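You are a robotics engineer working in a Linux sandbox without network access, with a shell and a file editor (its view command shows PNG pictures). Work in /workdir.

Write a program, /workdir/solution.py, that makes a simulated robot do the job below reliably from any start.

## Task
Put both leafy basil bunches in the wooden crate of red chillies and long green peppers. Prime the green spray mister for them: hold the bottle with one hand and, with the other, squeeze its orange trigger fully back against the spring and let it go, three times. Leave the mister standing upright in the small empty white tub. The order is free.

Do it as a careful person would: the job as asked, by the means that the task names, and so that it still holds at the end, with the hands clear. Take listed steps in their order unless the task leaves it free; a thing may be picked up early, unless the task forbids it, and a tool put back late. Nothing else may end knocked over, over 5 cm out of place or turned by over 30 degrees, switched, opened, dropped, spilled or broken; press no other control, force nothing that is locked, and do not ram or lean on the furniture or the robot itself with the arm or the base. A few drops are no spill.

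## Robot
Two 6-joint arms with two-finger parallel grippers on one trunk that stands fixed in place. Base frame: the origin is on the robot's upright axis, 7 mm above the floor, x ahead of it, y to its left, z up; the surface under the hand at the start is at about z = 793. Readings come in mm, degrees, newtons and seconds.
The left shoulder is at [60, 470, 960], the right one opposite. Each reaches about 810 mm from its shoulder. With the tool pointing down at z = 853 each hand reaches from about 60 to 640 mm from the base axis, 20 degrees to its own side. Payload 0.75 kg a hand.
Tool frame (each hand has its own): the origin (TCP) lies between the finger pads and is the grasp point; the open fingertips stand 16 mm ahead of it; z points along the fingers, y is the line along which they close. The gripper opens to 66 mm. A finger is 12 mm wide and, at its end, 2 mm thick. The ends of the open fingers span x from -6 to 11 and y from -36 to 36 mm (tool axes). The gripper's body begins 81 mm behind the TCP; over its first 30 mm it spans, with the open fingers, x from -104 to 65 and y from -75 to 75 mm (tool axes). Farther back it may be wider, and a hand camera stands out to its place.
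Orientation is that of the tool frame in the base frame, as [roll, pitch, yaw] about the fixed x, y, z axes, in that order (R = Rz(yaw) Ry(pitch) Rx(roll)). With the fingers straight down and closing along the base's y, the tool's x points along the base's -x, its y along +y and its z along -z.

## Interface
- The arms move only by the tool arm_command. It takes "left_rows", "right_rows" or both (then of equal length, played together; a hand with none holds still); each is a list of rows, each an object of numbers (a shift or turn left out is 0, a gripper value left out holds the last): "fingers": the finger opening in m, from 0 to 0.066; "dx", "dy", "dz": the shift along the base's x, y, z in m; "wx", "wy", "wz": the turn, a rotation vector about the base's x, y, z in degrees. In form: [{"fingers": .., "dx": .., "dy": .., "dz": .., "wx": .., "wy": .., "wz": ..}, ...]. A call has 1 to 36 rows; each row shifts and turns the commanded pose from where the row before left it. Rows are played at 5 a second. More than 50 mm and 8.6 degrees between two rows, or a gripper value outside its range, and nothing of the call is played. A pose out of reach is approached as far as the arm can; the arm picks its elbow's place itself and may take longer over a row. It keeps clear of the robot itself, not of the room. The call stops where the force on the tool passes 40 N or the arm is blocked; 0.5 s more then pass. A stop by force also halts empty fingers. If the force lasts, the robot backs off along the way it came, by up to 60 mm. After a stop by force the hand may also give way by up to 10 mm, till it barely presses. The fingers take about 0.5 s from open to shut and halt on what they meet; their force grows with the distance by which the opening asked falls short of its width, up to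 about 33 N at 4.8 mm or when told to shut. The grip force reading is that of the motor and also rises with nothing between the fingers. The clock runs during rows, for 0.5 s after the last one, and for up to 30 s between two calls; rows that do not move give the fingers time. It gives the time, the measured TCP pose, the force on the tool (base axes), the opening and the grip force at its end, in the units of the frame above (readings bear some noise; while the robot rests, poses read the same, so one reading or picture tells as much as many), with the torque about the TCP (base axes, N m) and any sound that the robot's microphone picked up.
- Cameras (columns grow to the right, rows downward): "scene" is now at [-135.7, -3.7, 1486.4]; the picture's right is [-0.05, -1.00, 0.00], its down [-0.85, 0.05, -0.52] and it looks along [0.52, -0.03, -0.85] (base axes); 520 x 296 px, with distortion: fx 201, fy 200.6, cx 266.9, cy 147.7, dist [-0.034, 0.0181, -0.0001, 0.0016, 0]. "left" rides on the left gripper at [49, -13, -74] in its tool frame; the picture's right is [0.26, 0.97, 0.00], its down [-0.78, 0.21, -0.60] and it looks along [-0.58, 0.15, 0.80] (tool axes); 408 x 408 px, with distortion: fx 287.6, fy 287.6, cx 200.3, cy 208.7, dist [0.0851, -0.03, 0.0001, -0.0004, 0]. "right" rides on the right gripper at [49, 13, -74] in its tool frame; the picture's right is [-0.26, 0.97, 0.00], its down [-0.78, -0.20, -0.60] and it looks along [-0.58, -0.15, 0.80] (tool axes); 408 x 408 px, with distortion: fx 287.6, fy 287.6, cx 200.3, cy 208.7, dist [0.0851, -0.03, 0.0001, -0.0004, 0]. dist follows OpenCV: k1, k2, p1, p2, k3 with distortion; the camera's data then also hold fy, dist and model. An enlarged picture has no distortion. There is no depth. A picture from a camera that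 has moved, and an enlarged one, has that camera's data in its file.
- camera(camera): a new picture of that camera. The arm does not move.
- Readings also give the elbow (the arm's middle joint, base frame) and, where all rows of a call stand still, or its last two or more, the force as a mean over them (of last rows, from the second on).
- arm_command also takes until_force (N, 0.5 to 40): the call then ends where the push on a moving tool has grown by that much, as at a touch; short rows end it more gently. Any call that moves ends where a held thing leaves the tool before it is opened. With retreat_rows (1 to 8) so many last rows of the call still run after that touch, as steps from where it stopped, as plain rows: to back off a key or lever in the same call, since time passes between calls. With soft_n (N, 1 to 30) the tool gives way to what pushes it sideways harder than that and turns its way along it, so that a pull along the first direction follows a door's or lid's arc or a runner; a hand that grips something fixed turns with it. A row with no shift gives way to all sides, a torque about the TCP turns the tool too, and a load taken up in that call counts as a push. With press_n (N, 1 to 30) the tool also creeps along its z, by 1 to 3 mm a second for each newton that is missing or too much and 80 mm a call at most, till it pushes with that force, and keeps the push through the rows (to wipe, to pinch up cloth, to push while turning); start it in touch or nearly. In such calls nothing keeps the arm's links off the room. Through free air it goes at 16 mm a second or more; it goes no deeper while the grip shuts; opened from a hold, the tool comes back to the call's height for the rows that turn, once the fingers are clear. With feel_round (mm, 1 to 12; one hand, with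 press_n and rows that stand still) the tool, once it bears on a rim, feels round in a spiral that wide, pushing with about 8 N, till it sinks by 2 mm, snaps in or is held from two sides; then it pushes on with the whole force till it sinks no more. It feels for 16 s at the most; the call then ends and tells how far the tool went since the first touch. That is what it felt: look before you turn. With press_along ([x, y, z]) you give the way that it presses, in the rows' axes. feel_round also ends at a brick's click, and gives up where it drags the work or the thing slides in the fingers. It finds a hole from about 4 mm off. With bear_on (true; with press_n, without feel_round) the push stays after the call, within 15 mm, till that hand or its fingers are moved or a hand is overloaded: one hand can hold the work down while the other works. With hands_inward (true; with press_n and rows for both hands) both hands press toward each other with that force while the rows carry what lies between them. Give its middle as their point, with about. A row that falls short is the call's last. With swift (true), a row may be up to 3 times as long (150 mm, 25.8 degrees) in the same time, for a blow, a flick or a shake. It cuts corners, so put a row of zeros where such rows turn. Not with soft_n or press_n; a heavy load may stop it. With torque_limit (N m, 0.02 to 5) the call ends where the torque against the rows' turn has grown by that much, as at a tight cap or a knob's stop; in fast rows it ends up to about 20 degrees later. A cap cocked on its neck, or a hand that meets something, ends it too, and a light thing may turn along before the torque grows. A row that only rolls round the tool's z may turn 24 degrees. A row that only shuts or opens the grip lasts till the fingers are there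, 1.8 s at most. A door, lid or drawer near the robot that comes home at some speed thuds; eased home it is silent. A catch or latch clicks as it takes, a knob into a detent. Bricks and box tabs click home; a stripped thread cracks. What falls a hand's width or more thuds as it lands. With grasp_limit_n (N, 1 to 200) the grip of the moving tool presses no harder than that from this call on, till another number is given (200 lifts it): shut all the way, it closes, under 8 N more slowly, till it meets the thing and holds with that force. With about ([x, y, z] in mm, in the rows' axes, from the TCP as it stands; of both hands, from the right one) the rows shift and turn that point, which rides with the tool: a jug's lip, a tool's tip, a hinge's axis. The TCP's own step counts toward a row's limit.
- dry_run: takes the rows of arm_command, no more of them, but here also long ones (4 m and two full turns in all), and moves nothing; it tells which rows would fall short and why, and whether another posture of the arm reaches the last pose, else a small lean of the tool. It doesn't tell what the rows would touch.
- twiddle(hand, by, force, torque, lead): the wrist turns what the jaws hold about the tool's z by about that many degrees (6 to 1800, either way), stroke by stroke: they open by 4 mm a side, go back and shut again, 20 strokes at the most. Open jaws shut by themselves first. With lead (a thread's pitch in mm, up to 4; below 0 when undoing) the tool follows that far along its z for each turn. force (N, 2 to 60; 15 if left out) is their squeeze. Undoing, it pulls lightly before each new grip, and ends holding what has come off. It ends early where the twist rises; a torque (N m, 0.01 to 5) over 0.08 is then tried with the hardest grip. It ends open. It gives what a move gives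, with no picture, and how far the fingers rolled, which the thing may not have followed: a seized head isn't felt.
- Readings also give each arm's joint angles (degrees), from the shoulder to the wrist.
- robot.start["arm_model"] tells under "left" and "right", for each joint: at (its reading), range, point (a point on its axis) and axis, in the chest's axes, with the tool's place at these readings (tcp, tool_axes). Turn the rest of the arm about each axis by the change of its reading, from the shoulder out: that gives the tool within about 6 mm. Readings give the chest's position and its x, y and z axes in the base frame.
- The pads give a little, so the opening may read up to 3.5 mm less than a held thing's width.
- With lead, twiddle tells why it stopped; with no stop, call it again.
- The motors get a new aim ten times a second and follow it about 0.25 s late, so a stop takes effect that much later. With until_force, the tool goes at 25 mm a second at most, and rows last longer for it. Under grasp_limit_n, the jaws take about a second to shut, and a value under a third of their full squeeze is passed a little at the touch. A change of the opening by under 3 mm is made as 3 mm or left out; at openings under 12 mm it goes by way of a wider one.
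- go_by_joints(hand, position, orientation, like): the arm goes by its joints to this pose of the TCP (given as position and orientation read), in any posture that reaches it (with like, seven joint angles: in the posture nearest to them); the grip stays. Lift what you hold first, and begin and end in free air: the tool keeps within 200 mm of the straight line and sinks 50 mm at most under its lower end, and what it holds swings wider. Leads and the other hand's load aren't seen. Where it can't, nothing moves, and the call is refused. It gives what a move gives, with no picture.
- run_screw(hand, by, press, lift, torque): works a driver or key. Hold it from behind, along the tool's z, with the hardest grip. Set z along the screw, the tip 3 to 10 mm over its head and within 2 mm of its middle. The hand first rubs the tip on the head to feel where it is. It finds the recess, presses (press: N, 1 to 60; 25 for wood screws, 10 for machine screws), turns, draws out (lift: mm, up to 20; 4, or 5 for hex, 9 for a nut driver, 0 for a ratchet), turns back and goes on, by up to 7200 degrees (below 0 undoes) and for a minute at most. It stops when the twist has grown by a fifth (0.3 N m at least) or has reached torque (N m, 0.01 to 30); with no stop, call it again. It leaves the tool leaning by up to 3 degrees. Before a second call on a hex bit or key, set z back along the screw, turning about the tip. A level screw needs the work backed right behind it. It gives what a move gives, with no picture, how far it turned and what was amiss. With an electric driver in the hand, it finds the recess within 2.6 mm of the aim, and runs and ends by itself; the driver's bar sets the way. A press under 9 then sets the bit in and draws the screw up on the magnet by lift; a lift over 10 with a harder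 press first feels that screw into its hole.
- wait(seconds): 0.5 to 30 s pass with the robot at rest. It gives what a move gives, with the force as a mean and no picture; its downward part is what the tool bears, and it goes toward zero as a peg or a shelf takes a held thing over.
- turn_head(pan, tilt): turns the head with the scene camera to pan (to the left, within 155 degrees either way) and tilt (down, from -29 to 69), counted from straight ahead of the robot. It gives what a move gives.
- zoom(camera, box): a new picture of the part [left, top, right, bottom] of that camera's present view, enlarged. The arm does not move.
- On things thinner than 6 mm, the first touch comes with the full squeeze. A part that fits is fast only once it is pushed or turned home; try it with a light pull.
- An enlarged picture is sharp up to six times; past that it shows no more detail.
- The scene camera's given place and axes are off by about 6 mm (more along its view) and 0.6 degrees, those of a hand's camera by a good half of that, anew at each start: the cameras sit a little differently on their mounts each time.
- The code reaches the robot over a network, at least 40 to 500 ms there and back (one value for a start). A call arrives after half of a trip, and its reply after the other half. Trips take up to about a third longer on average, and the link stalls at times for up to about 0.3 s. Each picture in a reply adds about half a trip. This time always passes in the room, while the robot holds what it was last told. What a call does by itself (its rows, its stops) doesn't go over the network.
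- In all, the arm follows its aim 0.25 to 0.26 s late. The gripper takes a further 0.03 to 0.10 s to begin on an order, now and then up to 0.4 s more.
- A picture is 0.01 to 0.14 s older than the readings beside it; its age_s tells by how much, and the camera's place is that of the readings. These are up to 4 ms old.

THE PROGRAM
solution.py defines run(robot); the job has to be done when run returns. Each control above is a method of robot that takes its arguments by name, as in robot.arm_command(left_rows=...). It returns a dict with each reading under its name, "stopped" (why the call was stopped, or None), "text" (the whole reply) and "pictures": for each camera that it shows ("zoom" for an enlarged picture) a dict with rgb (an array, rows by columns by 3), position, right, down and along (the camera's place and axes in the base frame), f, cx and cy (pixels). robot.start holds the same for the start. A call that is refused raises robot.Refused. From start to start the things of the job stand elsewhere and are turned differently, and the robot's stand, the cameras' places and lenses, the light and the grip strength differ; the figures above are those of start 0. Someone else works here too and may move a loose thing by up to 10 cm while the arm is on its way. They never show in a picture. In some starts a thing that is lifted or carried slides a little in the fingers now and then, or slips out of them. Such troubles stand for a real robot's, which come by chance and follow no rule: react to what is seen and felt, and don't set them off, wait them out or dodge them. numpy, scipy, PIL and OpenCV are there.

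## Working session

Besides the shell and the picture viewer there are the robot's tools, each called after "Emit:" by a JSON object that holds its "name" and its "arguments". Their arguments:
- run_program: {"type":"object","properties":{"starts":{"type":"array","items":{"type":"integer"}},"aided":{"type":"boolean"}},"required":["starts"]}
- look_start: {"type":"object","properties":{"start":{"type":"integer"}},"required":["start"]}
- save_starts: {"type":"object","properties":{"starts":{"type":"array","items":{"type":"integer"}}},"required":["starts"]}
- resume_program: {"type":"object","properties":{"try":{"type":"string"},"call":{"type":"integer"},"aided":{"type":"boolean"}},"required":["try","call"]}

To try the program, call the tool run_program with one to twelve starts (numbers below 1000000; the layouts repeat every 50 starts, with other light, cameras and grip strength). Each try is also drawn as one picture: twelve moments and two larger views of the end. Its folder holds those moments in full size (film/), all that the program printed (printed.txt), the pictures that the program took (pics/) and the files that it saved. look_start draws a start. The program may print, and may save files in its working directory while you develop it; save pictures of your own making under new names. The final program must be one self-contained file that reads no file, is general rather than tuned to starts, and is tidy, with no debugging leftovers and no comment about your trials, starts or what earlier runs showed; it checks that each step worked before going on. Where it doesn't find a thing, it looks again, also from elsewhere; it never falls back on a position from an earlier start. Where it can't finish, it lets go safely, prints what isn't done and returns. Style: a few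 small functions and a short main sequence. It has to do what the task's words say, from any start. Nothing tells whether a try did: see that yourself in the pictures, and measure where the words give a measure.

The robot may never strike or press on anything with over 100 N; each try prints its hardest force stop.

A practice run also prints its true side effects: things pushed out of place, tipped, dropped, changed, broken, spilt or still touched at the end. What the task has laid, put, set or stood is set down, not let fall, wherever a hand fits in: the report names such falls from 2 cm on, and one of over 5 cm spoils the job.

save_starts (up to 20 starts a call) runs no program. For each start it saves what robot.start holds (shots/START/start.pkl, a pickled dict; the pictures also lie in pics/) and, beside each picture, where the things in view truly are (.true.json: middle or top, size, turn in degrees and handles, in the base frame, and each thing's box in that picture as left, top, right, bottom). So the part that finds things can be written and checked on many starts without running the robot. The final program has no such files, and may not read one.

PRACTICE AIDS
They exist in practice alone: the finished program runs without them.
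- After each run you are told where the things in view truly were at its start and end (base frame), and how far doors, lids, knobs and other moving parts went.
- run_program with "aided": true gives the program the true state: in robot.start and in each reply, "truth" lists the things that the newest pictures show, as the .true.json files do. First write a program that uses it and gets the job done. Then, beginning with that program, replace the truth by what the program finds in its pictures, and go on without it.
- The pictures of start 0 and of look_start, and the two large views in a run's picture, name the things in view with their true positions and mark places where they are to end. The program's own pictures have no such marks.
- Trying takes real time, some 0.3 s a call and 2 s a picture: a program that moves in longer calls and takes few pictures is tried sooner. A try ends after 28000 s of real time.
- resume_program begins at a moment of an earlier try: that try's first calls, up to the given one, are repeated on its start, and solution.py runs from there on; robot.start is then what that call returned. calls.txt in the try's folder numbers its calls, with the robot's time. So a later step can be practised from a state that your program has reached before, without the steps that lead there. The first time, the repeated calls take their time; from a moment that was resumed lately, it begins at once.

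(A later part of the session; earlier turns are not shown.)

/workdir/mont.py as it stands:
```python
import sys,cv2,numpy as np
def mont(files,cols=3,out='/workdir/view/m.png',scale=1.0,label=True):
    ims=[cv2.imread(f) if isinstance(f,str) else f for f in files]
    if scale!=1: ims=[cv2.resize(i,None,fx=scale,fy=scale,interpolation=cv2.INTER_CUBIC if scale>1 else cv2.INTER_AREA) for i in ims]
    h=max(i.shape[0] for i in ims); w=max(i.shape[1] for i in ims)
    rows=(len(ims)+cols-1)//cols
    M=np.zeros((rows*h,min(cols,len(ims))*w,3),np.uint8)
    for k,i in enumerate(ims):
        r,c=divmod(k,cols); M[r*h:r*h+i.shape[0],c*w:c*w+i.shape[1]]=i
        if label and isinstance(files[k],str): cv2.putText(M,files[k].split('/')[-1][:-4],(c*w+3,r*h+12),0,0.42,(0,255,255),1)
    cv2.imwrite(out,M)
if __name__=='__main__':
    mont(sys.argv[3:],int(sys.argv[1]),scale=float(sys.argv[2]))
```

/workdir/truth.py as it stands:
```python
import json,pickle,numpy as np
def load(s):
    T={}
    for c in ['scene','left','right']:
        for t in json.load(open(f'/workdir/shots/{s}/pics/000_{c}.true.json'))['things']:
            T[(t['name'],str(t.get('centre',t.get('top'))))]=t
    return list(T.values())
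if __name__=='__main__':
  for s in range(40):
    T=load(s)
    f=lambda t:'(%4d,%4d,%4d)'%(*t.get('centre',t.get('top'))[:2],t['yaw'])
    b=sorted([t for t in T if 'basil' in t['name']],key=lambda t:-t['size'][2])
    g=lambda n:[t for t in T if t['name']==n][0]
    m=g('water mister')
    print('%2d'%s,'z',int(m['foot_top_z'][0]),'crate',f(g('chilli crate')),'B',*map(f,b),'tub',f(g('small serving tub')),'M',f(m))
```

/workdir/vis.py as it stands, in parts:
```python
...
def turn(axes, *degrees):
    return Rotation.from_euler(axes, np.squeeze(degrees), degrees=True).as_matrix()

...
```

```bash
cd /workdir && cat exp2.py exp3.py t3.py t4.py t5.py; ls runs; ls shots | head -50
```

```text
def run(robot):
    b=Bot(robot)
    try: job(b)
    finally: b.save()
def st(b,k,h,z0):
    t=b.truth[k]; p,R=b.pose(h)
    return '[w %.1f f %.1f rel %s tilt %d up %d]'%(b.r[h+'_grip_width'],b.r[h+'_finger_force'],np.round(R.T@(np.array(t['centre'])-p)).astype(int),t['tilt'],t['centre'][2]-z0)
def job(b):
    z0=b.truth['water mister']['foot_top_z'][0]; h='left'
    b.move(left=([330,100,1050],None),right=([330,-480,1150],None),show=False)
    for i,k in enumerate(['basil bunch113','basil bunch112']):
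      for f,dz,du in [(5,28,0),(5,20,0),(10,28,0),(10,36,0),(15,28,0)]:
        t=b.truth[k]; c=np.array(t['centre'])+du*dirv(t['yaw'])
        az=radial(h,c)+wrap(t['yaw']-radial(h,c),180)
        p=up(c,z0+100); R=lean(h,p,az)[0]; b.move(left=(p,R),show=False)
        e=p-b.pose(h)[0]
        b.move(left=(up(c+e,z0+dz-5),R),step=12,show=False)
        b.note(b.robot.arm_command(left_rows=[dict(fingers=0),{},{}],grasp_limit_n=f)); zz=b.pose(h)[0][2]-z0; w0=b.r['left_grip_width']
        b.rel(h,[0,0,60],step=15,show=False); b.cam(h); s1=st(b,k,h,z0)
        b.rel(h,[0,0,50],step=15,show=False); b.rel(h,[0,0,-70],step=15,show=False); b.cam(h); s2=st(b,k,h,z0)
        b.rel(h,[0,0,-40],step=15,show=False)
        b.note(b.robot.arm_command(left_rows=[dict(fingers=.066)]));b.rel(h,[0,0,110],show=False); b.cam(h)
        print(k[-3:],f,dz,'z %.0f w %.1f'%(zz,w0),s1,s2,'dyaw',round(wrap(t['yaw']-az)))
def run(robot):
    b=Bot(robot)
    b.move(left=([300,470,1150],None),right=([300,-520,1150],None),show=False)
    b.head(0,52)
    b.zoom('scene',[120,70,400,210])
    b.zoom_at([400,-200,870],3)
    b.zoom_at(b.truth['water mister']['centre'],4.5)
    b.zoom_at(b.truth['chilli crate']['centre'],3.3)
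    b.save()
import pickle,time
from mdl import *
from mont import mont
np.set_printoptions(precision=0,suppress=True)
ims=[]
wrap=lambda a,m:(a+m/2)%m-m/2
for s in [1,3,7,8,16,17,21,24,29,31,33,36]:
    c,p,T,r=pickle.load(open(f'runs/009_start{s}/log.pkl','rb'))[1]
    v=View(p); im=None; o=[s]; t0=time.time(); z0=T['water mister']['foot_top_z'][0]
    for M,yaws,tr,m in ((MISTER,range(0,360,30),true_mister(T),360),(TUB,range(0,180,20),Pose(np.r_[T['small serving tub top']['top'][:2],z0],turn('z',T['small serving tub top']['yaw'])),180),(CRATE,range(-12,13,4),Pose(np.r_[T['chilli crate']['centre'][:2],z0],turn('z',T['chilli crate']['yaw']+90)),180)):
        q,sc=search(M,v,[Pose(800*UP,turn('z',a)) for a in yaws],(220,620),(-520,440))
        o+=['| %.2f'%sc,q.at-tr.at,'%.0f'%wrap(rv(q.axes,tr.axes)[2],m)]; im=draw(v,M,q,im)
    print(*o,'%.1f'%(time.time()-t0)); ims.append(im)
mont(ims,3)
import pickle,time
from mdl import *
from mont import mont
ims=[]
for s in range(2,7):
  d=pickle.load(open(f'shots/{s}/start.pkl','rb'))
  for h in('left','right'):
    v=View(d['pictures'][h]); R=turn('xyz',*d[h+'_orientation']); p=np.array(d[h+'_position'])
    im=cv2.LUT(np.ascontiguousarray(v.rgb[...,::-1]),(255*(np.arange(256)/255)**.5).astype('u1'))
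    for sg in(-1,1):
        for x,y,z,c in[(-6,34,16,(0,0,255)),(6,34,16,(0,255,0)),(6,36,16,(0,255,0)),(11,34,0,(255,0,0)),(-6,34,0,(255,0,255))]:
            u=v.pixels(p+R@[x,sg*y,z]); cv2.circle(im,tuple(u.round().astype(int)),2,c,-1)
    ims.append(im); print(s,h,v.lens[0,0],end=';')
mont(ims[::2]+ims[1::2],5,scale=.85)
import pickle,time
from mdl import *
from mont import mont
np.set_printoptions(precision=1,suppress=True)
V=[];G=[]
for s in range(0,40):
  d=pickle.load(open(f'shots/{s}/start.pkl','rb'))
  for h in('left','right'):
    v=View(d['pictures'][h]); v.colours={DARK:v.colours[DARK].copy()}; V.append(v); G.append(Pose(np.array(d[h+'_position']),turn('xyz',*d[h+'_orientation'])))
P=dict(t0=-5,t1=5,y0=33.5,y1=36,b0=-22,b1=22,yi=40,yo=62)
def fingers(P):
    globals().update(P)
    A=np.array([(x,y,16) for x in(t0,t1) for y in(y0,y1)]+[(x,y,-45) for x in(b0,b1) for y in (yi,yo)])
    return [part(DARK,A*[1,s,1]) for s in(-1,1)]
def fitall(M): return [fit(M,v,g,(4,4,4),(.3,.3,.3),(3,2,1.4,1,.7,.5)) for v,g in zip(V,G)]
def sc(P,Q,bl):
    M=fingers(P); return np.mean([contrast(outline(M,q,v,2),v,q.at[None],q.axes[None],bl)[0] for v,q in zip(V,Q)])
for it,st in enumerate([2,1,1,1,.5,.5]):
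    F=fitall(fingers(P)); E=np.array([(q.at-g.at)@g.axes for (q,s),g in zip(F,G)]); m=np.median(E,0)*[1,0,1]
    print(it,np.mean([s for q,s in F]),np.min([s for q,s in F]),E[::2].mean(0),E[1::2].mean(0),E.std(0),flush=True)
    Q=[Pose(q.at-g.axes@m,q.axes) for (q,s),g in zip(F,G)]
    bl=max(.5,st*.7); s0=sc(P,Q,bl)
    for rep in range(3):
      for k in P:
        for d in(st,-st):
            P2=dict(P); P2[k]+=d*(.5 if k in('t0','t1','y0','y1') else 1); s=sc(P2,Q,bl)
            if s>s0+1e-4: P,s0=P2,s; break
    print(P)
M=fingers(P); F=fitall(M); o=np.argsort([s for q,s in F])
mont([draw(V[i],M,F[i][0],col=(0,0,255)) for i in o[:10]],5,scale=.75)
002_start1
004_start6
005_start38
006_start9
007_start10
008_start11
008_start25
008_start8
009_start1
009_start16
009_start17
009_start21
009_start24
009_start29
009_start3
009_start31
009_start33
009_start36
009_start7
009_start8
0
1
10
11
12
13
14
15
16
17
18
19
2
20
21
22
23
24
25
26
27
28
29
3
30
31
32
33
34
35
36
37
38
39
4
5
6
7
8
9
```

```bash
cd /workdir && python3 truth.py; ls runs/007_start10 runs/007_start10/pics | head -120; python3 t3.py; nproc
```

```text
 0 z 793 crate ( 377, 231, -92) B ( 318, -17,  -2) ( 293,-118, -89) tub ( 455,-172, -92) M ( 400,-306, -42)
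 1 z 805 crate ( 459, 258, -93) B ( 391,  13,  -3) ( 387, -76,  -3) tub ( 540,-250, 174) M ( 372,-163, -21)
 2 z 808 crate ( 396, 316, -92) B ( 333,  70,  -3) ( 295, -30,-154) tub ( 467, -88, -93) M ( 339,-161, -68)
 3 z 793 crate ( 372, 254, -85) B ( 340,   2,   5) ( 348, -87,   5) tub ( 507,-192,   8) M ( 374,-199, 110)
 4 z 810 crate ( 366, 248, -89) B ( 319,  -3,   1) ( 283,-108, -81) tub ( 463,-151, -89) M ( 405,-295, 158)
 5 z 793 crate ( 408, 322, -85) B ( 378,  69,   5) ( 386, -20,   5) tub ( 532, -68, -85) M ( 458,-258,-146)
 6 z 807 crate ( 367, 152, -92) B ( 305, -95,  -2) ( 310,-225,-169) tub ( 440,-252, -92) M ( 327,-395, -94)
 7 z 791 crate ( 387, 182, -93) B ( 322, -65,  -3) ( 310,-237,  43) tub ( 441,-237,  85) M ( 368,-382, 140)
 8 z 808 crate ( 365, 366, -87) B ( 325, 114,   3) ( 346, -20,  -2) tub ( 445,-145,  31) M ( 293,-184, 103)
 9 z 807 crate ( 408, 328, -93) B ( 343,  81,  -3) ( 306, -38, 172) tub ( 505,-112,  86) M ( 342,-230,-143)
10 z 794 crate ( 464, 322, -97) B ( 383,  81,  -7) ( 383, -76,  68) tub ( 506, -85, -97) M ( 403,-199, -14)
11 z 799 crate ( 400, 337, -84) B ( 373,  84,   6) ( 382,  -5,   6) tub ( 528, -53, -84) M ( 425,-134, -68)
12 z 791 crate ( 439, 360, -95) B ( 366, 116,  -5) ( 344, -75, 112) tub ( 495, -58,-102) M ( 357,-218,-151)
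13 z 803 crate ( 414, 301, -93) B ( 347,  56,  -3) ( 346, -81, 157) tub ( 480,-103, -93) M ( 442,-252,  92)
14 z 810 crate ( 449, 253, -95) B ( 375,   9,  -5) ( 367, -80,  -5) tub ( 502,-154, -95) M ( 506,-288, 160)
15 z 807 crate ( 451, 384, -97) B ( 343, 135,  -6) ( 324,  13,  96) tub ( 505, -28, -11) M ( 404,-137, -19)
16 z 805 crate ( 394, 208, -94) B ( 325, -37,  -4) ( 342,-183,-138) tub ( 468,-321,  84) M ( 307,-305, -31)
17 z 791 crate ( 356, 164, -89) B ( 307, -86,   1) ( 272,-193,  54) tub ( 450,-235, -89) M ( 331,-392,-116)
18 z 807 crate ( 380, 268, -86) B ( 346,  16,   4) ( 362,-116,  16) tub ( 506,-133,  94) M ( 451,-286, -79)
19 z 791 crate ( 359, 230, -90) B ( 308, -20,   0) ( 288,-178,  16) tub ( 450,-170, -90) M ( 264,-301,  65)
20 z 803 crate ( 335, 230, -88) B ( 255, -37,  90) ( 288,-169,-141) tub ( 441,-230,-109) M ( 286,-349, -71)
21 z 807 crate ( 473, 248, -97) B ( 393,   7,  -7) ( 350,-171, -12) tub ( 522,-182, -20) M ( 521,-299, 171)
22 z 803 crate ( 367, 211, -89) B ( 263, -49, -87) ( 323,-164,-174) tub ( 461,-188, -89) M ( 415,-355, 124)
23 z 790 crate ( 469, 300, -86) B ( 435,  48,   4) ( 432,-119, 110) tub ( 588, -78,   2) M ( 474,-242, 146)
24 z 800 crate ( 488, 338, -96) B ( 380,  94, 165) ( 365, -64,  -6) tub ( 529, -88,  99) M ( 506,-223,  15)
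25 z 804 crate ( 373, 358, -87) B ( 332, 107,   3) ( 337,  17,   3) tub ( 509, -53, -94) M ( 327,-179,  25)
26 z 795 crate ( 377, 122, -93) B ( 282,-138, 175) ( 305,-213,  -3) tub ( 442,-283, -93) M ( 420,-404, 166)
27 z 803 crate ( 338, 148, -89) B ( 289,-102,   1) ( 291,-203, -92) tub ( 433,-251, -89) M ( 347,-430,  -8)
28 z 800 crate ( 412, 308, -84) B ( 364,  42, 101) ( 398, -65,  14) tub ( 539, -82, -84) M ( 460,-242, -97)
29 z 798 crate ( 366, 191, -86) B ( 295, -75,-172) ( 338,-150,   4) tub ( 476,-248,   8) M ( 358,-401, -85)
30 z 807 crate ( 438, 260, -95) B ( 362,  17,  -5) ( 345, -98,  77) tub ( 489,-147, -95) M ( 385,-268, 172)
31 z 794 crate ( 362, 306, -83) B ( 340,  53,   7) ( 302, -54, -84) tub ( 458,-117,   4) M ( 420,-262,-101)
32 z 793 crate ( 392, 219, -91) B ( 333, -28,  -2) ( 320,-166, 176) tub ( 470,-183, -92) M ( 448,-324,  57)
33 z 807 crate ( 405, 292, -94) B ( 336,  47,  -4) ( 304, -24, 177) tub ( 485,-185,  93) M ( 284,-192, 163)
34 z 804 crate ( 334, 215, -89) B ( 287, -35,   1) ( 289,-124,   1) tub ( 446,-226, -86) M ( 313,-359, 139)
35 z 805 crate ( 365, 361, -86) B ( 328, 109,   4) ( 314, -16, 118) tub ( 478, -33, -86) M ( 313,-192,  27)
36 z 809 crate ( 380, 315, -84) B ( 353,  62,   6) ( 374, -65,  14) tub ( 509, -74, -84) M ( 532,-221, 177)
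37 z 795 crate ( 434, 287, -96) B ( 356,  45,  -6) ( 308, -92, 174) tub ( 480,-120, -96) M ( 392,-252,  15)
38 z 808 crate ( 453, 356, -94) B ( 384, 111,  -4) ( 350,   8,   2) tub ( 493,-123,-178) M ( 404,-249,  10)
39 z 795 crate ( 362, 188, -90) B ( 282, -89,  42) ( 290,-251, 112) tub ( 430,-259, -85) M ( 287,-397,  96)
runs/007_start10:
calls.txt
film
film.png
jl.pkl
log.pkl
pics
printed.txt
solution.py

runs/007_start10/pics:
000_left.json
000_left.png
000_right.json
000_right.png
000_scene.json
000_scene.png
003_scene.json
003_scene.png
005_left.json
005_left.png
016_left.json
016_left.png
019_left.json
019_left.png
022_left.json
022_left.png
035_left.json
035_left.png
039_left.json
039_left.png
041_scene.json
041_scene.png
045_right.json
045_right.png
049_right.json
049_right.png
054_right.json
054_right.png
056_right.json
056_right.png
059_right.json
059_right.png
063_right.json
063_right.png
075_right.json
075_right.png
078_right.json
078_right.png
082_right.json
082_right.png
083_scene.json
083_scene.png
091_right.json
091_right.png
102_right.json
102_right.png
104_right.json
104_right.png
105_zoom.json
105_zoom.png
108_left.json
108_left.png
109_scene.json
109_scene.png
120_left.json
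120_left.png
126_left.json
126_left.png
129_left.json
129_left.png
130_zoom.json
130_zoom.png
141_left.json
141_left.png
142_zoom.json
142_zoom.png
144_left.json
144_left.png
145_zoom.json
145_zoom.png
148_left.json
148_left.png
150_left.json
150_left.png
152_left.json
152_left.png
154_left.json
154_left.png
156_left.json
156_left.png
162_right.json
162_right.png
171_right.json
171_right.png
172_zoom.json
172_zoom.png
181_right.json
181_right.png
186_zoom.json
186_zoom.png
1 | 0.47 [ 1. -7. -4.] 1 | 0.30 [-5. -4.  8.] 2 | 0.36 [-4. -8.  4.] 2 4.1
3 | 0.51 [ -7. -13.   3.] -0 | 0.28 [-17. -11.  14.] -0 | 0.32 [  4. -23.  -1.] 2 4.2
7 | 0.57 [ 1. 13.  1.] 0 | 0.37 [-9. 16. 15.] 0 | 0.35 [ 18.  27. -17.] 3 4.0
8 | 0.48 [17. -2.  0.] 0 | 0.26 [10.  2. 11.] 0 | 0.32 [10. 28.  9.] 3 4.0
16 | 0.51 [ 1. -7. -2.] 1 | 0.32 [-3. -4.  8.] -1 | 0.33 [ 23.  19. -24.] 3 4.1
17 | 0.69 [  6. -11.   7.] -1 | 0.40 [-11.  -5.  25.] 0 | 0.29 [  2. -17.   9.] 3 4.0
21 | 0.59 [ 0. -2.  1.] 1 | 0.34 [-12.   1.  13.] 0 | 0.38 [ 26.  28. -26.] 3 3.9
24 | 0.51 [-8.  5.  0.] -0 | 0.35 [-13.   6.  11.] -2 | 0.36 [4. 4. 3.] 2 4.0
29 | 0.57 [11.  7.  3.] -1 | 0.31 [ 3.  9. 15.] -1 | 0.36 [ 21.  28. -14.] 3 4.1
31 | 0.59 [-4.  3. 10.] -0 | 0.31 [-15.   3.  24.] -0 | 0.36 [-3. 21. 10.] 3 4.1
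33 | 0.50 [  2.  -3. -18.] 0 | 0.31 [-14.   4.  -2.] 0 | 0.29 [-4. -5. -5.] 4 4.0
36 | 0.55 [-3.  1.  3.] 1 | 0.33 [-14.   2.  13.] 1 | 0.42 [ 21.  30. -43.] 3 4.0
2
```

View /workdir/view/m.png

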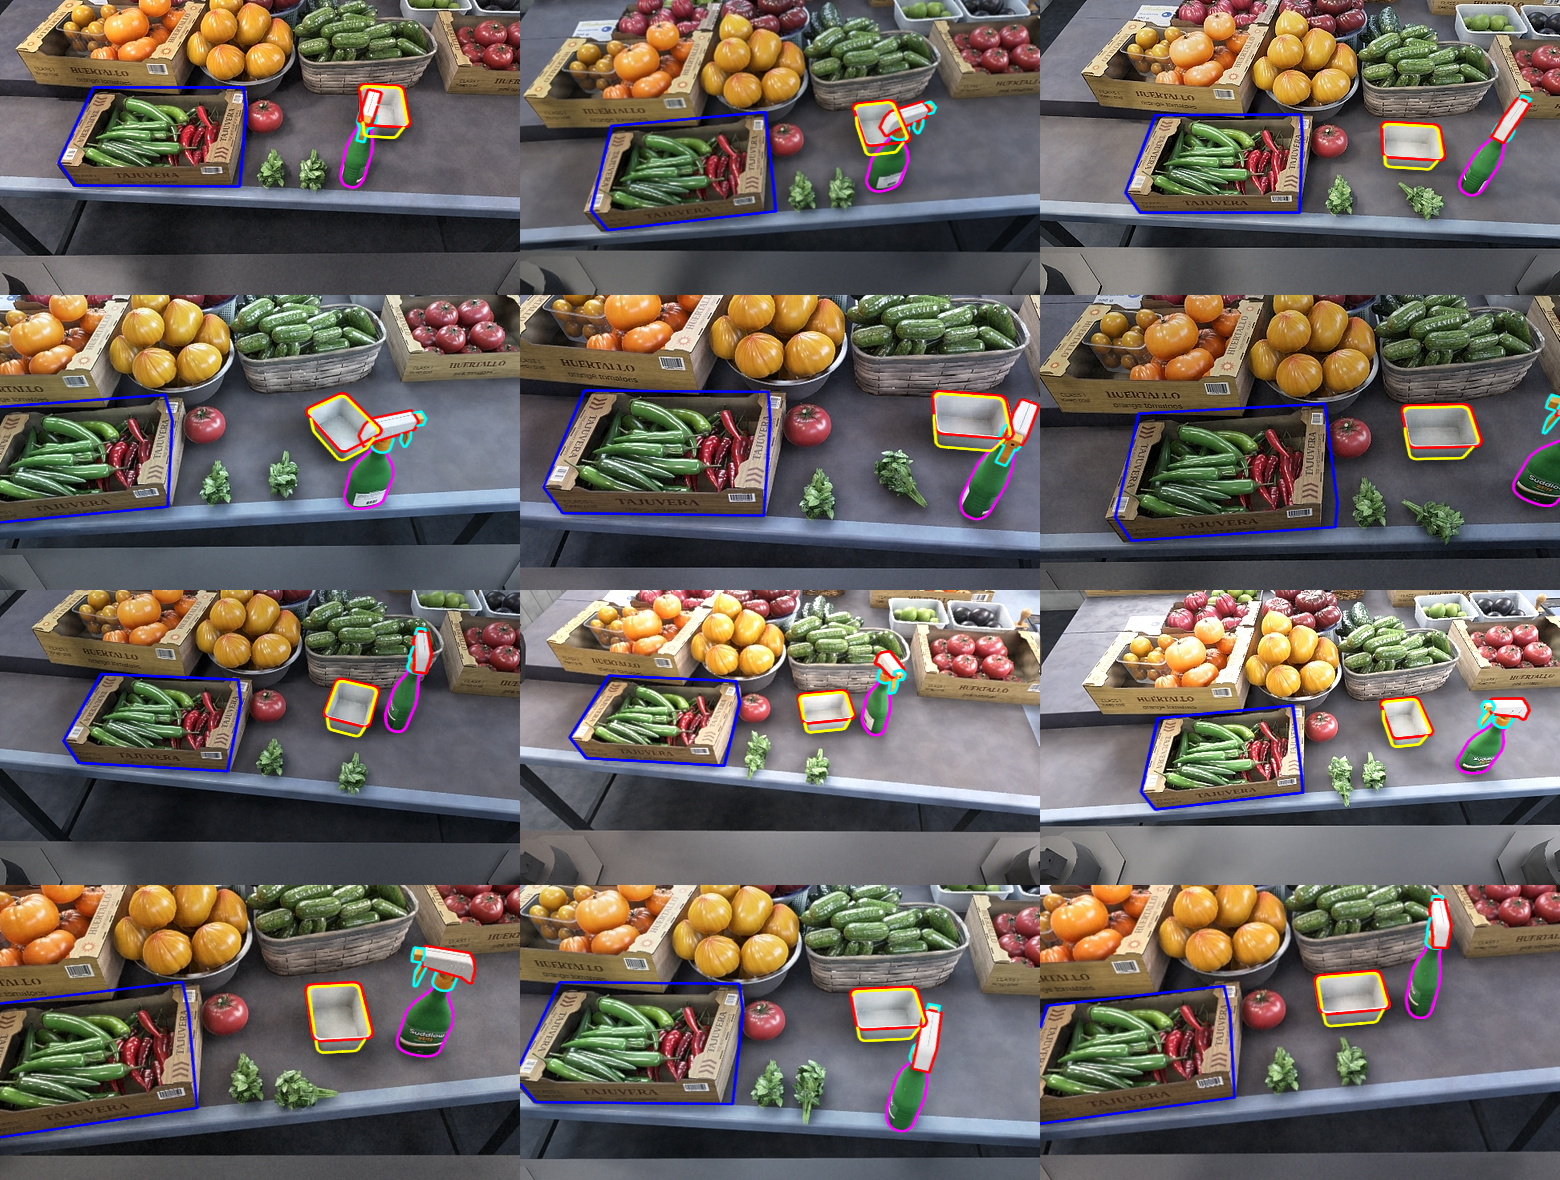

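View /workdir/runs/007_start10/film.png

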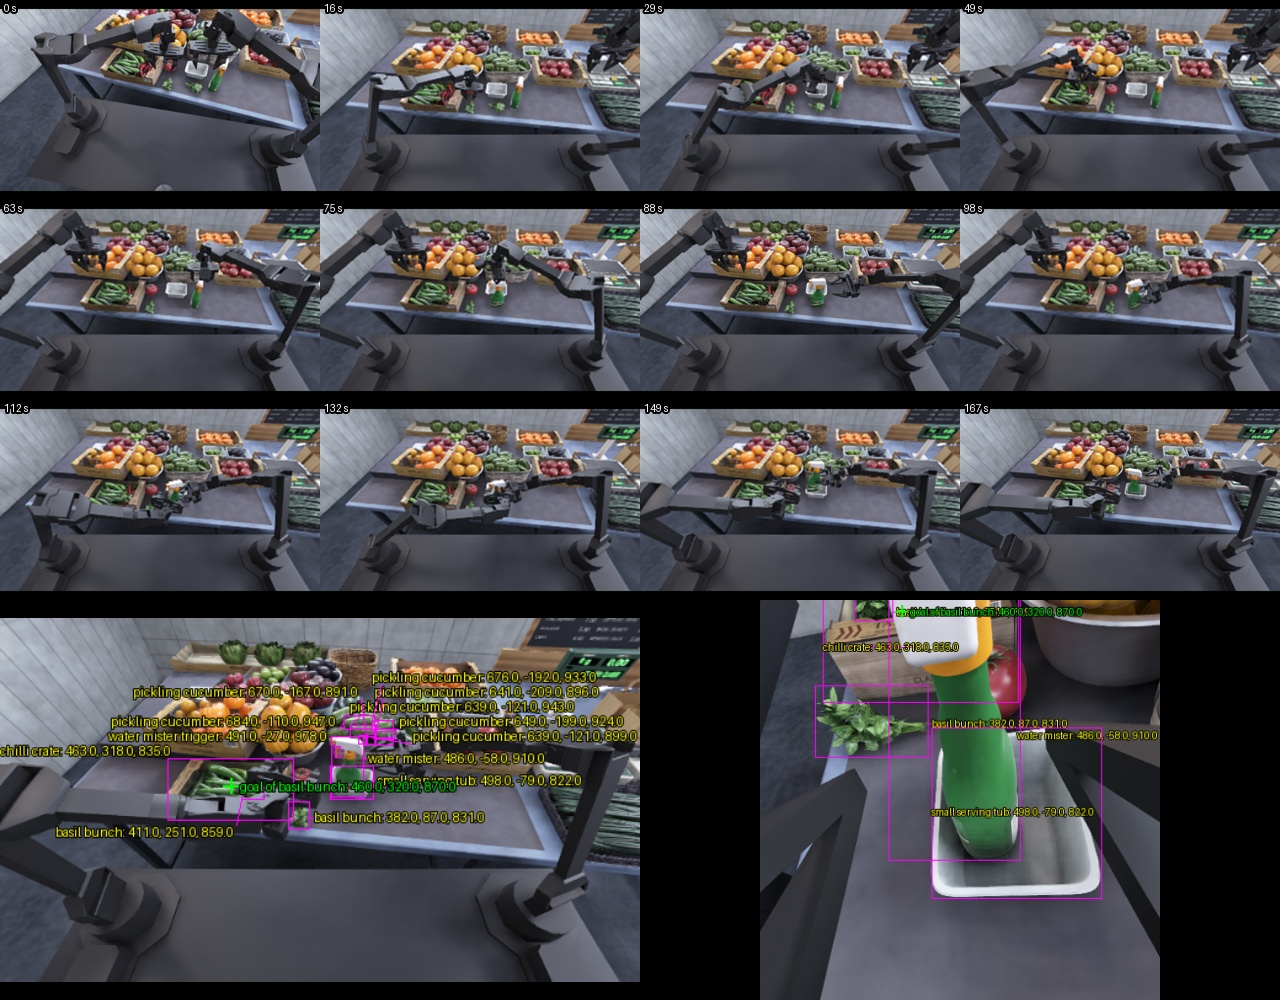

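```bash
cd /workdir && python3 mont.py 6 0.62 runs/007_start10/pics/{005_left,016_left,019_left,022_left,045_right,049_right,054_right,056_right,063_right,082_right,091_right,102_right,104_right,108_left,120_left,126_left,129_left,141_left,144_left,148_left,162_right,171_right,181_right}.png; cat runs/007_start10/pics/000_left.json; python3 -c "
import pickle
d=pickle.load(open('shots/3/start.pkl','rb'))
print(d.keys()); print(d['arm_model']['right']); print(d['text'][:1500])"
```

```text
{"position": [227.3, 81.2, 1134.0], "right": [-0.2564, 0.9665, 0.0098], "down": [0.7789, 0.2007, 0.5941], "along": [0.5723, 0.16, -0.8043], "f": 287.6, "cx": 200.3, "cy": 208.7, "fy": 287.6, "dist": [0.0851, -0.03, 0.0001, -0.0004, 0], "model": "radial", "age_s": 0.033}dict_keys(['stopped', 'text', 'time_s', 'left_position', 'left_orientation', 'left_ft_force', 'left_ft_torque', 'left_grip_width', 'left_finger_force', 'left_joint angles', 'left_elbow', 'right_position', 'right_orientation', 'right_ft_force', 'right_ft_torque', 'right_grip_width', 'right_finger_force', 'right_joint angles', 'right_elbow', 'chest position', 'chest axes', 'head pan, tilt', 'pictures', 'arm_model'])
{'at': [39.12, 1.35, 0.0, 88.35, -0.02, 90.95, 38.97], 'range': [[-175.0, 175.0], [-104.0, 70.0], [0.0, 0.0], [2.0, 178.0], [-175.0, 175.0], [-105.0, 126.0], [-175.0, 175.0]], 'point': [[60.0, -470.0, -48.1], [60.0, -470.0, 0.0], [60.0, -470.0, 0.0], [111.7, -428.0, 298.5], [266.8, -301.8, 299.5], [344.4, -238.7, 300.1], [343.5, -239.5, 195.3]], 'axis': [[0.0, 0.0, 1.0], [-0.6309, 0.7758, 0.0], [0.0, 0.0, 0.0], [-0.6309, 0.7758, 0.0], [0.7758, 0.6309, 0.0052], [-0.6309, 0.7758, -0.0004], [-0.0086, -0.0075, -0.9999]], 'slides': [False, False, False, False, False, False, False], 'tcp': [342.8, -240.2, 100.3], 'tool_axes':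 [[-1.0, -0.0018, 0.0078], [-0.0019, 1.0, -0.0075], [-0.0078, -0.0075, -0.9999]]}
time_s: 0.0
left_position: [271.2, 103.6, 1059.1]
left_orientation: [179.4, -0.5, -180.0]
left_ft_force: [0.1, 0.7, -0.7]
left_ft_torque: [-0.02, -0.02, 0.01]
left_grip_width: 66.0
left_finger_force: 0.1
left_joint angles: [60.0, 13.1, 0.0, 73.0, 0.2, 94.7, 59.9]
left_elbow: [123.0, 360.9, 1239.1]
right_position: [342.7, -240.3, 1060.4]
right_orientation: [-179.6, -0.4, -179.9]
right_ft_force: [0.4, 1.1, -0.4]
right_ft_torque: [-0.01, -0.02, 0.02]
right_grip_width: 66.0
right_finger_force: 0.1
right_joint angles: [39.1, 1.4, 0.0, 88.4, 0.0, 91.0, 39.0]
right_elbow: [111.7, -428.0, 1259.1]
chest position: [0.1, 0.1, 959.9]
chest axes: [[1.0, 0.0, 0.0], [0.0, 1.0, 0.0], [0.0, 0.0, 1.0]]
head pan, tilt: [17.7, 50.4]
```

View /workdir/view/m.png

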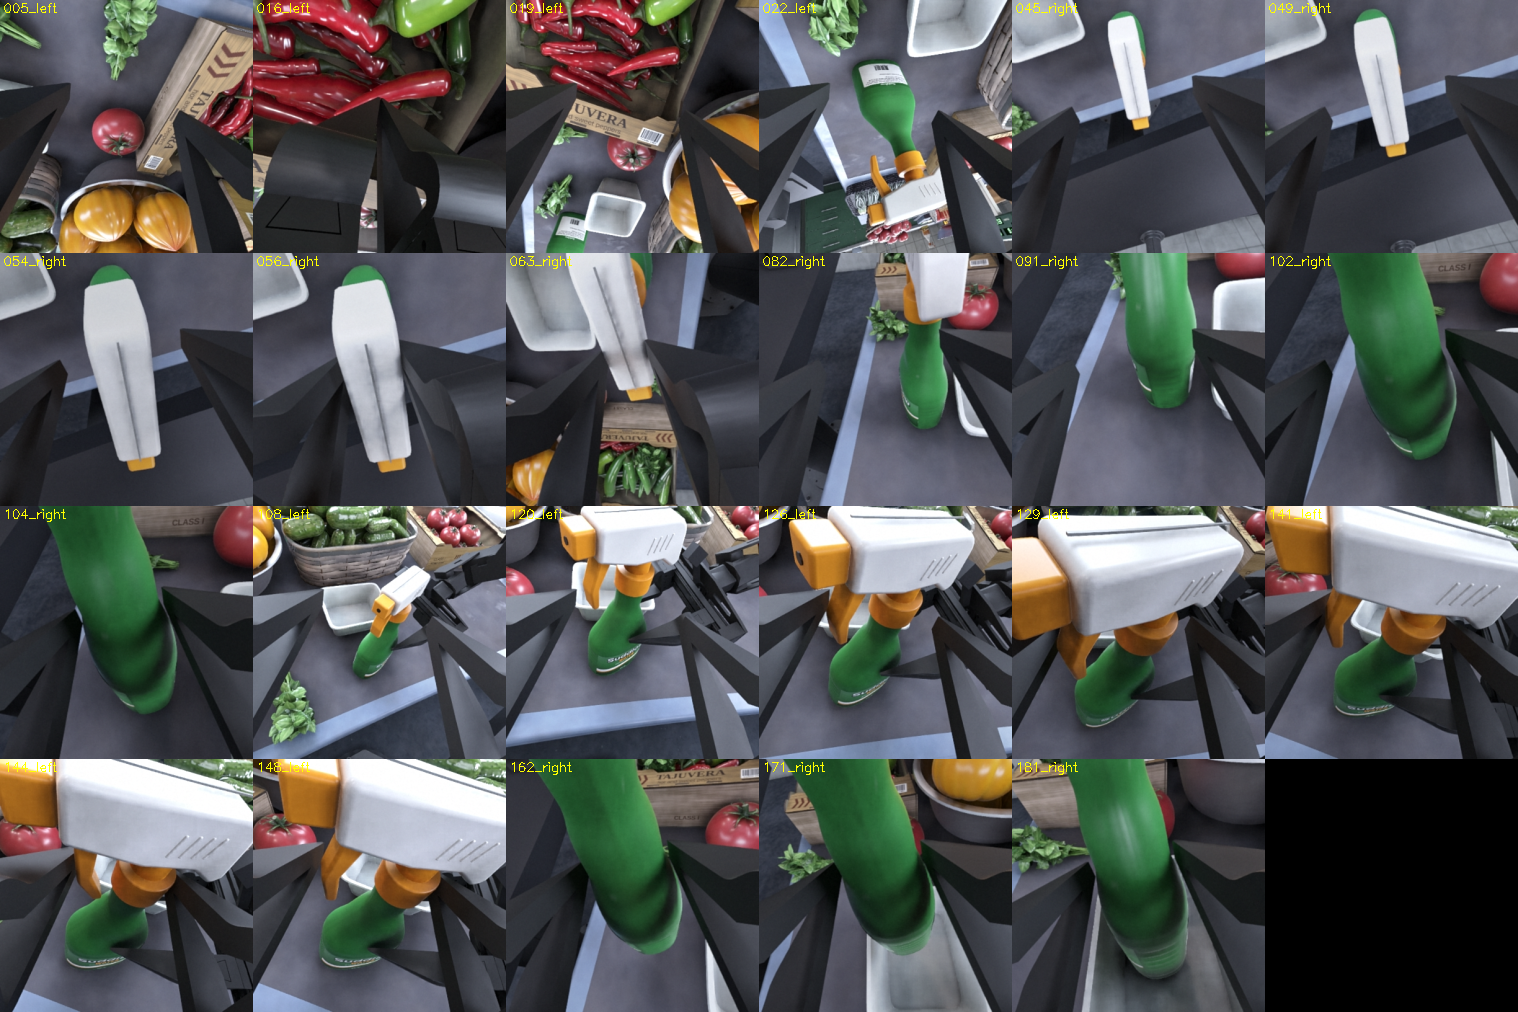

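```bash
cd /workdir
python3 - <<'E'
from truth import *
from vis import *
import pickle
np.set_printoptions(precision=1,suppress=True,linewidth=200)
for s in (3,10):
    T=load(s); c=[t for t in T if t['name']=='chilli crate' and 'centre' in t][0]; R=turn('z',c['yaw']+93); z0=[t for t in T if t['name']=='water mister'][0]['foot_top_z'][0]
    print(s,set(t['name'] for t in T))
    for t in T:
        if 'centre' in t:
            p=(np.array(t['centre'])-[*c['centre'][:2],z0])@R
            if abs(p[0])<130 and abs(p[1])<700: print('  ',t['name'],p,t['size'],round(t['yaw']-c['yaw']-93),t.get('tilt'))
d=pickle.load(open('shots/10/start.pkl','rb'))
for h in('left','right'):
    m=d['arm_model'][h]; P=np.vstack([np.array(m['point'])[[1,3,5]],m['tcp']]); L=np.linalg.norm(np.diff(P,axis=0),axis=1); S=P[0]+d['chest position']; print(L,S)
    for hh,cmd,q,(p,R),st,F in pickle.load(open('runs/007_start10/jl.pkl','rb'))[::9]:
        if hh!=h: continue
        u,f,k=L; x,y,z=w=p-k*R[:,2]-S; b=np.arccos((w@w-u*u-f*f)/(2*u*f)); a=np.degrees([np.arctan2(y,x),np.arctan2(np.hypot(x,y),z)-np.arctan2(f*np.sin(b),u+f*np.cos(b)),b])
        e=np.r_[a,Rotation.from_matrix(turn('ZY',a[0],a[1]+a[2]).T@R).as_euler('ZYZ',degrees=True)]
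        print(h,e,e-np.delete(q,2))
E
python3 - <<'E'
import pickle,sys
sys.path.insert(0,'/workdir')
from mont import mont
import numpy as np
mont([np.ascontiguousarray(pickle.load(open(f'/workdir/runs/009_start{s}/log.pkl','rb'))[4][1]['rgb'][...,::-1]) for s in (1,17,24,31)],2,scale=1.2)
E
```

```text
3 {'water mister trigger', 'water mister', 'chilli crate', 'red chilli', 'long green pepper', 'small serving tub', 'basil bunch'}
   basil bunch [ -66.8 -245.1   36. ] [113.0, 60.0, 72.0] -3 0
   chilli crate [ 0.  0. 41.] [364.0, 243.0, 82.0] -93 0
   basil bunch [ -71.2 -334.3   28. ] [112.0, 60.0, 57.0] -3 0
   water mister [ -61.1 -448.9  112. ] [99.0, 52.0, 225.0] 102 0Traceback (most recent call last):
  File "<stdin>", line 11, in <module>
KeyError: 'size'
```

View /workdir/view/m.png

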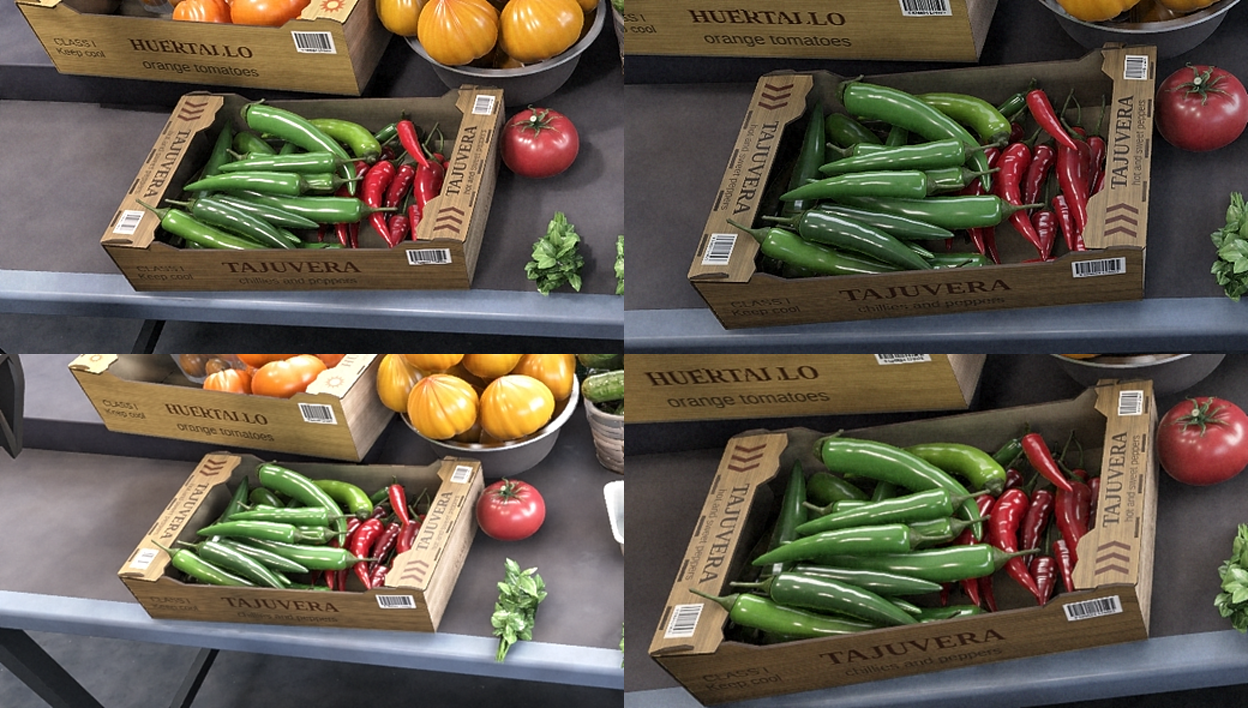

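```bash
cd /workdir && python3 - <<'E'
from truth import *
from vis import *
import pickle
np.set_printoptions(precision=1,suppress=True,linewidth=200)
for s in (10,):
    T=load(s); c=[t for t in T if t['name']=='chilli crate' and 'centre' in t][0]; R=turn('z',c['yaw']+93); z0=[t for t in T if t['name']=='water mister'][0]['foot_top_z'][0]
    print(s,set(t['name'] for t in T))
    for t in T:
        if 'centre' in t:
            p=(np.array(t['centre'])-[*c['centre'][:2],z0])@R
            if abs(p[0])<130 and -700<p[1]<60: print('  ',t['name'],p.round(),t.get('size'),round(t.get('yaw',0)-c['yaw']-93),t.get('tilt'))
d=pickle.load(open('shots/10/start.pkl','rb'))
for h in('left','right'):
    m=d['arm_model'][h]; P=np.vstack([np.array(m['point'])[[1,3,5]],m['tcp']]); L=np.linalg.norm(np.diff(P,axis=0),axis=1); S=P[0]+d['chest position']; print(L,S)
    for hh,cmd,q,(p,R),st,F in pickle.load(open('runs/007_start10/jl.pkl','rb'))[::12]:
        if hh!=h: continue
        u,f,k=L; x,y,z=w=p-k*R[:,2]-S; b=np.arccos((w@w-u*u-f*f)/(2*u*f)); a=np.degrees([np.arctan2(y,x),np.arctan2(np.hypot(x,y),z)-np.arctan2(f*np.sin(b),u+f*np.cos(b)),b])
        e=np.r_[a,Rotation.from_matrix(turn('ZY',a[0],a[1]+a[2]).T@R).as_euler('ZYZ',degrees=True)]
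        print(h,e,e-np.delete(q,2))
E
tail -30 runs/006_start9/printed.txt | cut -c1-400 | tail -12
```

```text
10 {'chilli crate', 'red chilli', 'basil bunch', 'small serving tub', 'pink beef tomato', 'yellow oxheart tomato', 'long green pepper', 'water mister', 'water mister trigger'}
   basil bunch [ -64. -246.   37.] [113.0, 60.0, 72.0] -3 0
   chilli crate [ 0.  0. 41.] [364.0, 243.0, 82.0] -93 0
   basil bunch [ -53. -403.   29.] [112.0, 60.0, 57.0] 72 0
   water mister [ -25. -524.  113.] [99.0, 52.0, 225.0] -10 0
   water mister trigger [ -55. -519.  181.] None 4 None
   red chilli [-83. -66.  13.] [97.0, 23.0, 20.0] 105 9
   red chilli [-25. -78.  12.] [113.0, 22.0, 22.0] 180 14
   red chilli [  -2. -106.   29.] [128.0, 31.0, 31.0] 183 8
   pink beef tomato [  71. -225.   37.] [90.0, 83.0, 75.0] -84 5
   red chilli [  1. -68.  29.] [144.0, 66.0, 26.0] -172 4
   red chilli [ 33. -77.  15.] [154.0, 26.0, 21.0] 165 5
   red chilli [ 56. -89.  50.] [96.0, 34.0, 19.0] -153 62
   long green pepper [-36.  21.  52.] [197.0, 37.0, 26.0] 82 15
   small serving tub [  70. -403.   28.] [133.0, 103.0, 55.0] -93 0
[305.8 300.  199.7] [ 60.  469.9 959.9]
left [-14.6  -0.   74.3  -0.  107.3 -14.6] [-29.3  11.2 -11.2  -0.   -0.2 -29.3]
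left [-58.8  63.4  26.8  -1.9  71.8  53.9] [-117.6   11.3  -11.3   -3.7   -0.   107.7]
left [-78.9  38.1  81.   83.9  55.3  69.2] [-157.8   11.2  -11.1  167.8   -0.   138.5]
left [-74.   44.3  72.1  83.   52.   73.2] [-147.9   11.2  -11.3  166.1    0.1  146.3]
left [-72.1  49.9  69.4  84.7  50.   72. ] [-144.2   11.2  -11.2  169.5    0.   144. ]
[305.9 299.9 199.7] [  60.  -470.1  959.9]
right [  37.3   31.5   53.5   -0.1   98.6 -128.4] [  0.   11.4 -11.4   0.    0.1   0.1]
right [ 50.   42.3  40.    1.5  92.  -40.3] [  0.   11.3 -11.3   0.1   0.1  -0. ]
right [18.4 41.3 97.6 86.6 69.  45.6] [ -0.   11.2 -11.3  -0.1   0.1   0.1]
right [24.7 49.8 79.5 97.6 55.6 54. ] [  0.1  11.2 -11.2  -0.1  -0.1   0.1]
  TRUE basil bunch112 {'centre': [348.0, 145.0, 834.0], 'yaw': 139.0, 'tilt': 75, 'foot_top_z': [791.0, 876.0]}
 t 64.9 left [357.  247.4 920. ] err [-17.2 -86.3   0. ] [-1.7  2.1 26. ] F [2.5, -1.3, 5.6] g 0.0 18.5 q [ 35   8   0 108   3  65 -33]  
  TRUE basil bunch112 {'centre': [348.0, 145.0, 834.0], 'yaw': 139.0, 'tilt': 75, 'foot_top_z': [791.0, 876.0]}
 t 66.4 left [357.3 247.4 909.4] err [-16.9 -86.3  -0.6] [-1.7  2.  25.9] F [2.2, -1.7, 7.6] g 0.0 18.3 q [ 35   9   0 108   3  63 -33]  
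  TRUE basil bunch112 {'centre': [348.0, 145.0, 834.0], 'yaw': 139.0, 'tilt': 75, 'foot_top_z': [791.0, 876.0]}
 t 67.9 left [357.1 247.4 899.8] err [-17.1 -86.3  -0.2] [-1.7  2.1 25.8] F [2.2, -2.5, 5.9] g 0.0 18.8 q [ 35  10   0 110   3  61 -33]  
  TRUE basil bunch112 {'centre': [348.0, 145.0, 834.0], 'yaw': 139.0, 'tilt': 75, 'foot_top_z': [791.0, 876.0]}
grip t 69.6 left [356.4 247.5 897. ] err [-17.8 -86.2  -3. ] [-1.7  2.2 25.8] F [4.4, -4.3, 5.5] g 65.6 0.0 q [ 35  10   0 110   3  60 -33]  
  TRUE basil bunch112 {'centre': [348.0, 145.0, 834.0], 'yaw': 139.0, 'tilt': 75, 'foot_top_z': [791.0, 876.0]}
 t 72.3 left [ 356.2  247.1 1001.9] err [-18.  -86.6 -18.1] [-0.4  3.5 25.7] F [-1.1, -0.2, -8.9] g 65.6 0.0 q [ 35   4   0  96   3  82 -32]  
  TRUE basil bunch112 {'centre': [348.0, 145.0, 834.0], 'yaw': 139.0, 'tilt': 75, 'foot_top_z': [791.0, 876.0]}
 t 76.2 left [ 315.7  310.2 1136.8] err [-14.3 -89.8 -13.2] [-0.6 -0.4 25.2] F [-0.3, -1.0, -9.4] g 65.6 0.0 q [ 32 -10   0  86   0 103  57]  
```

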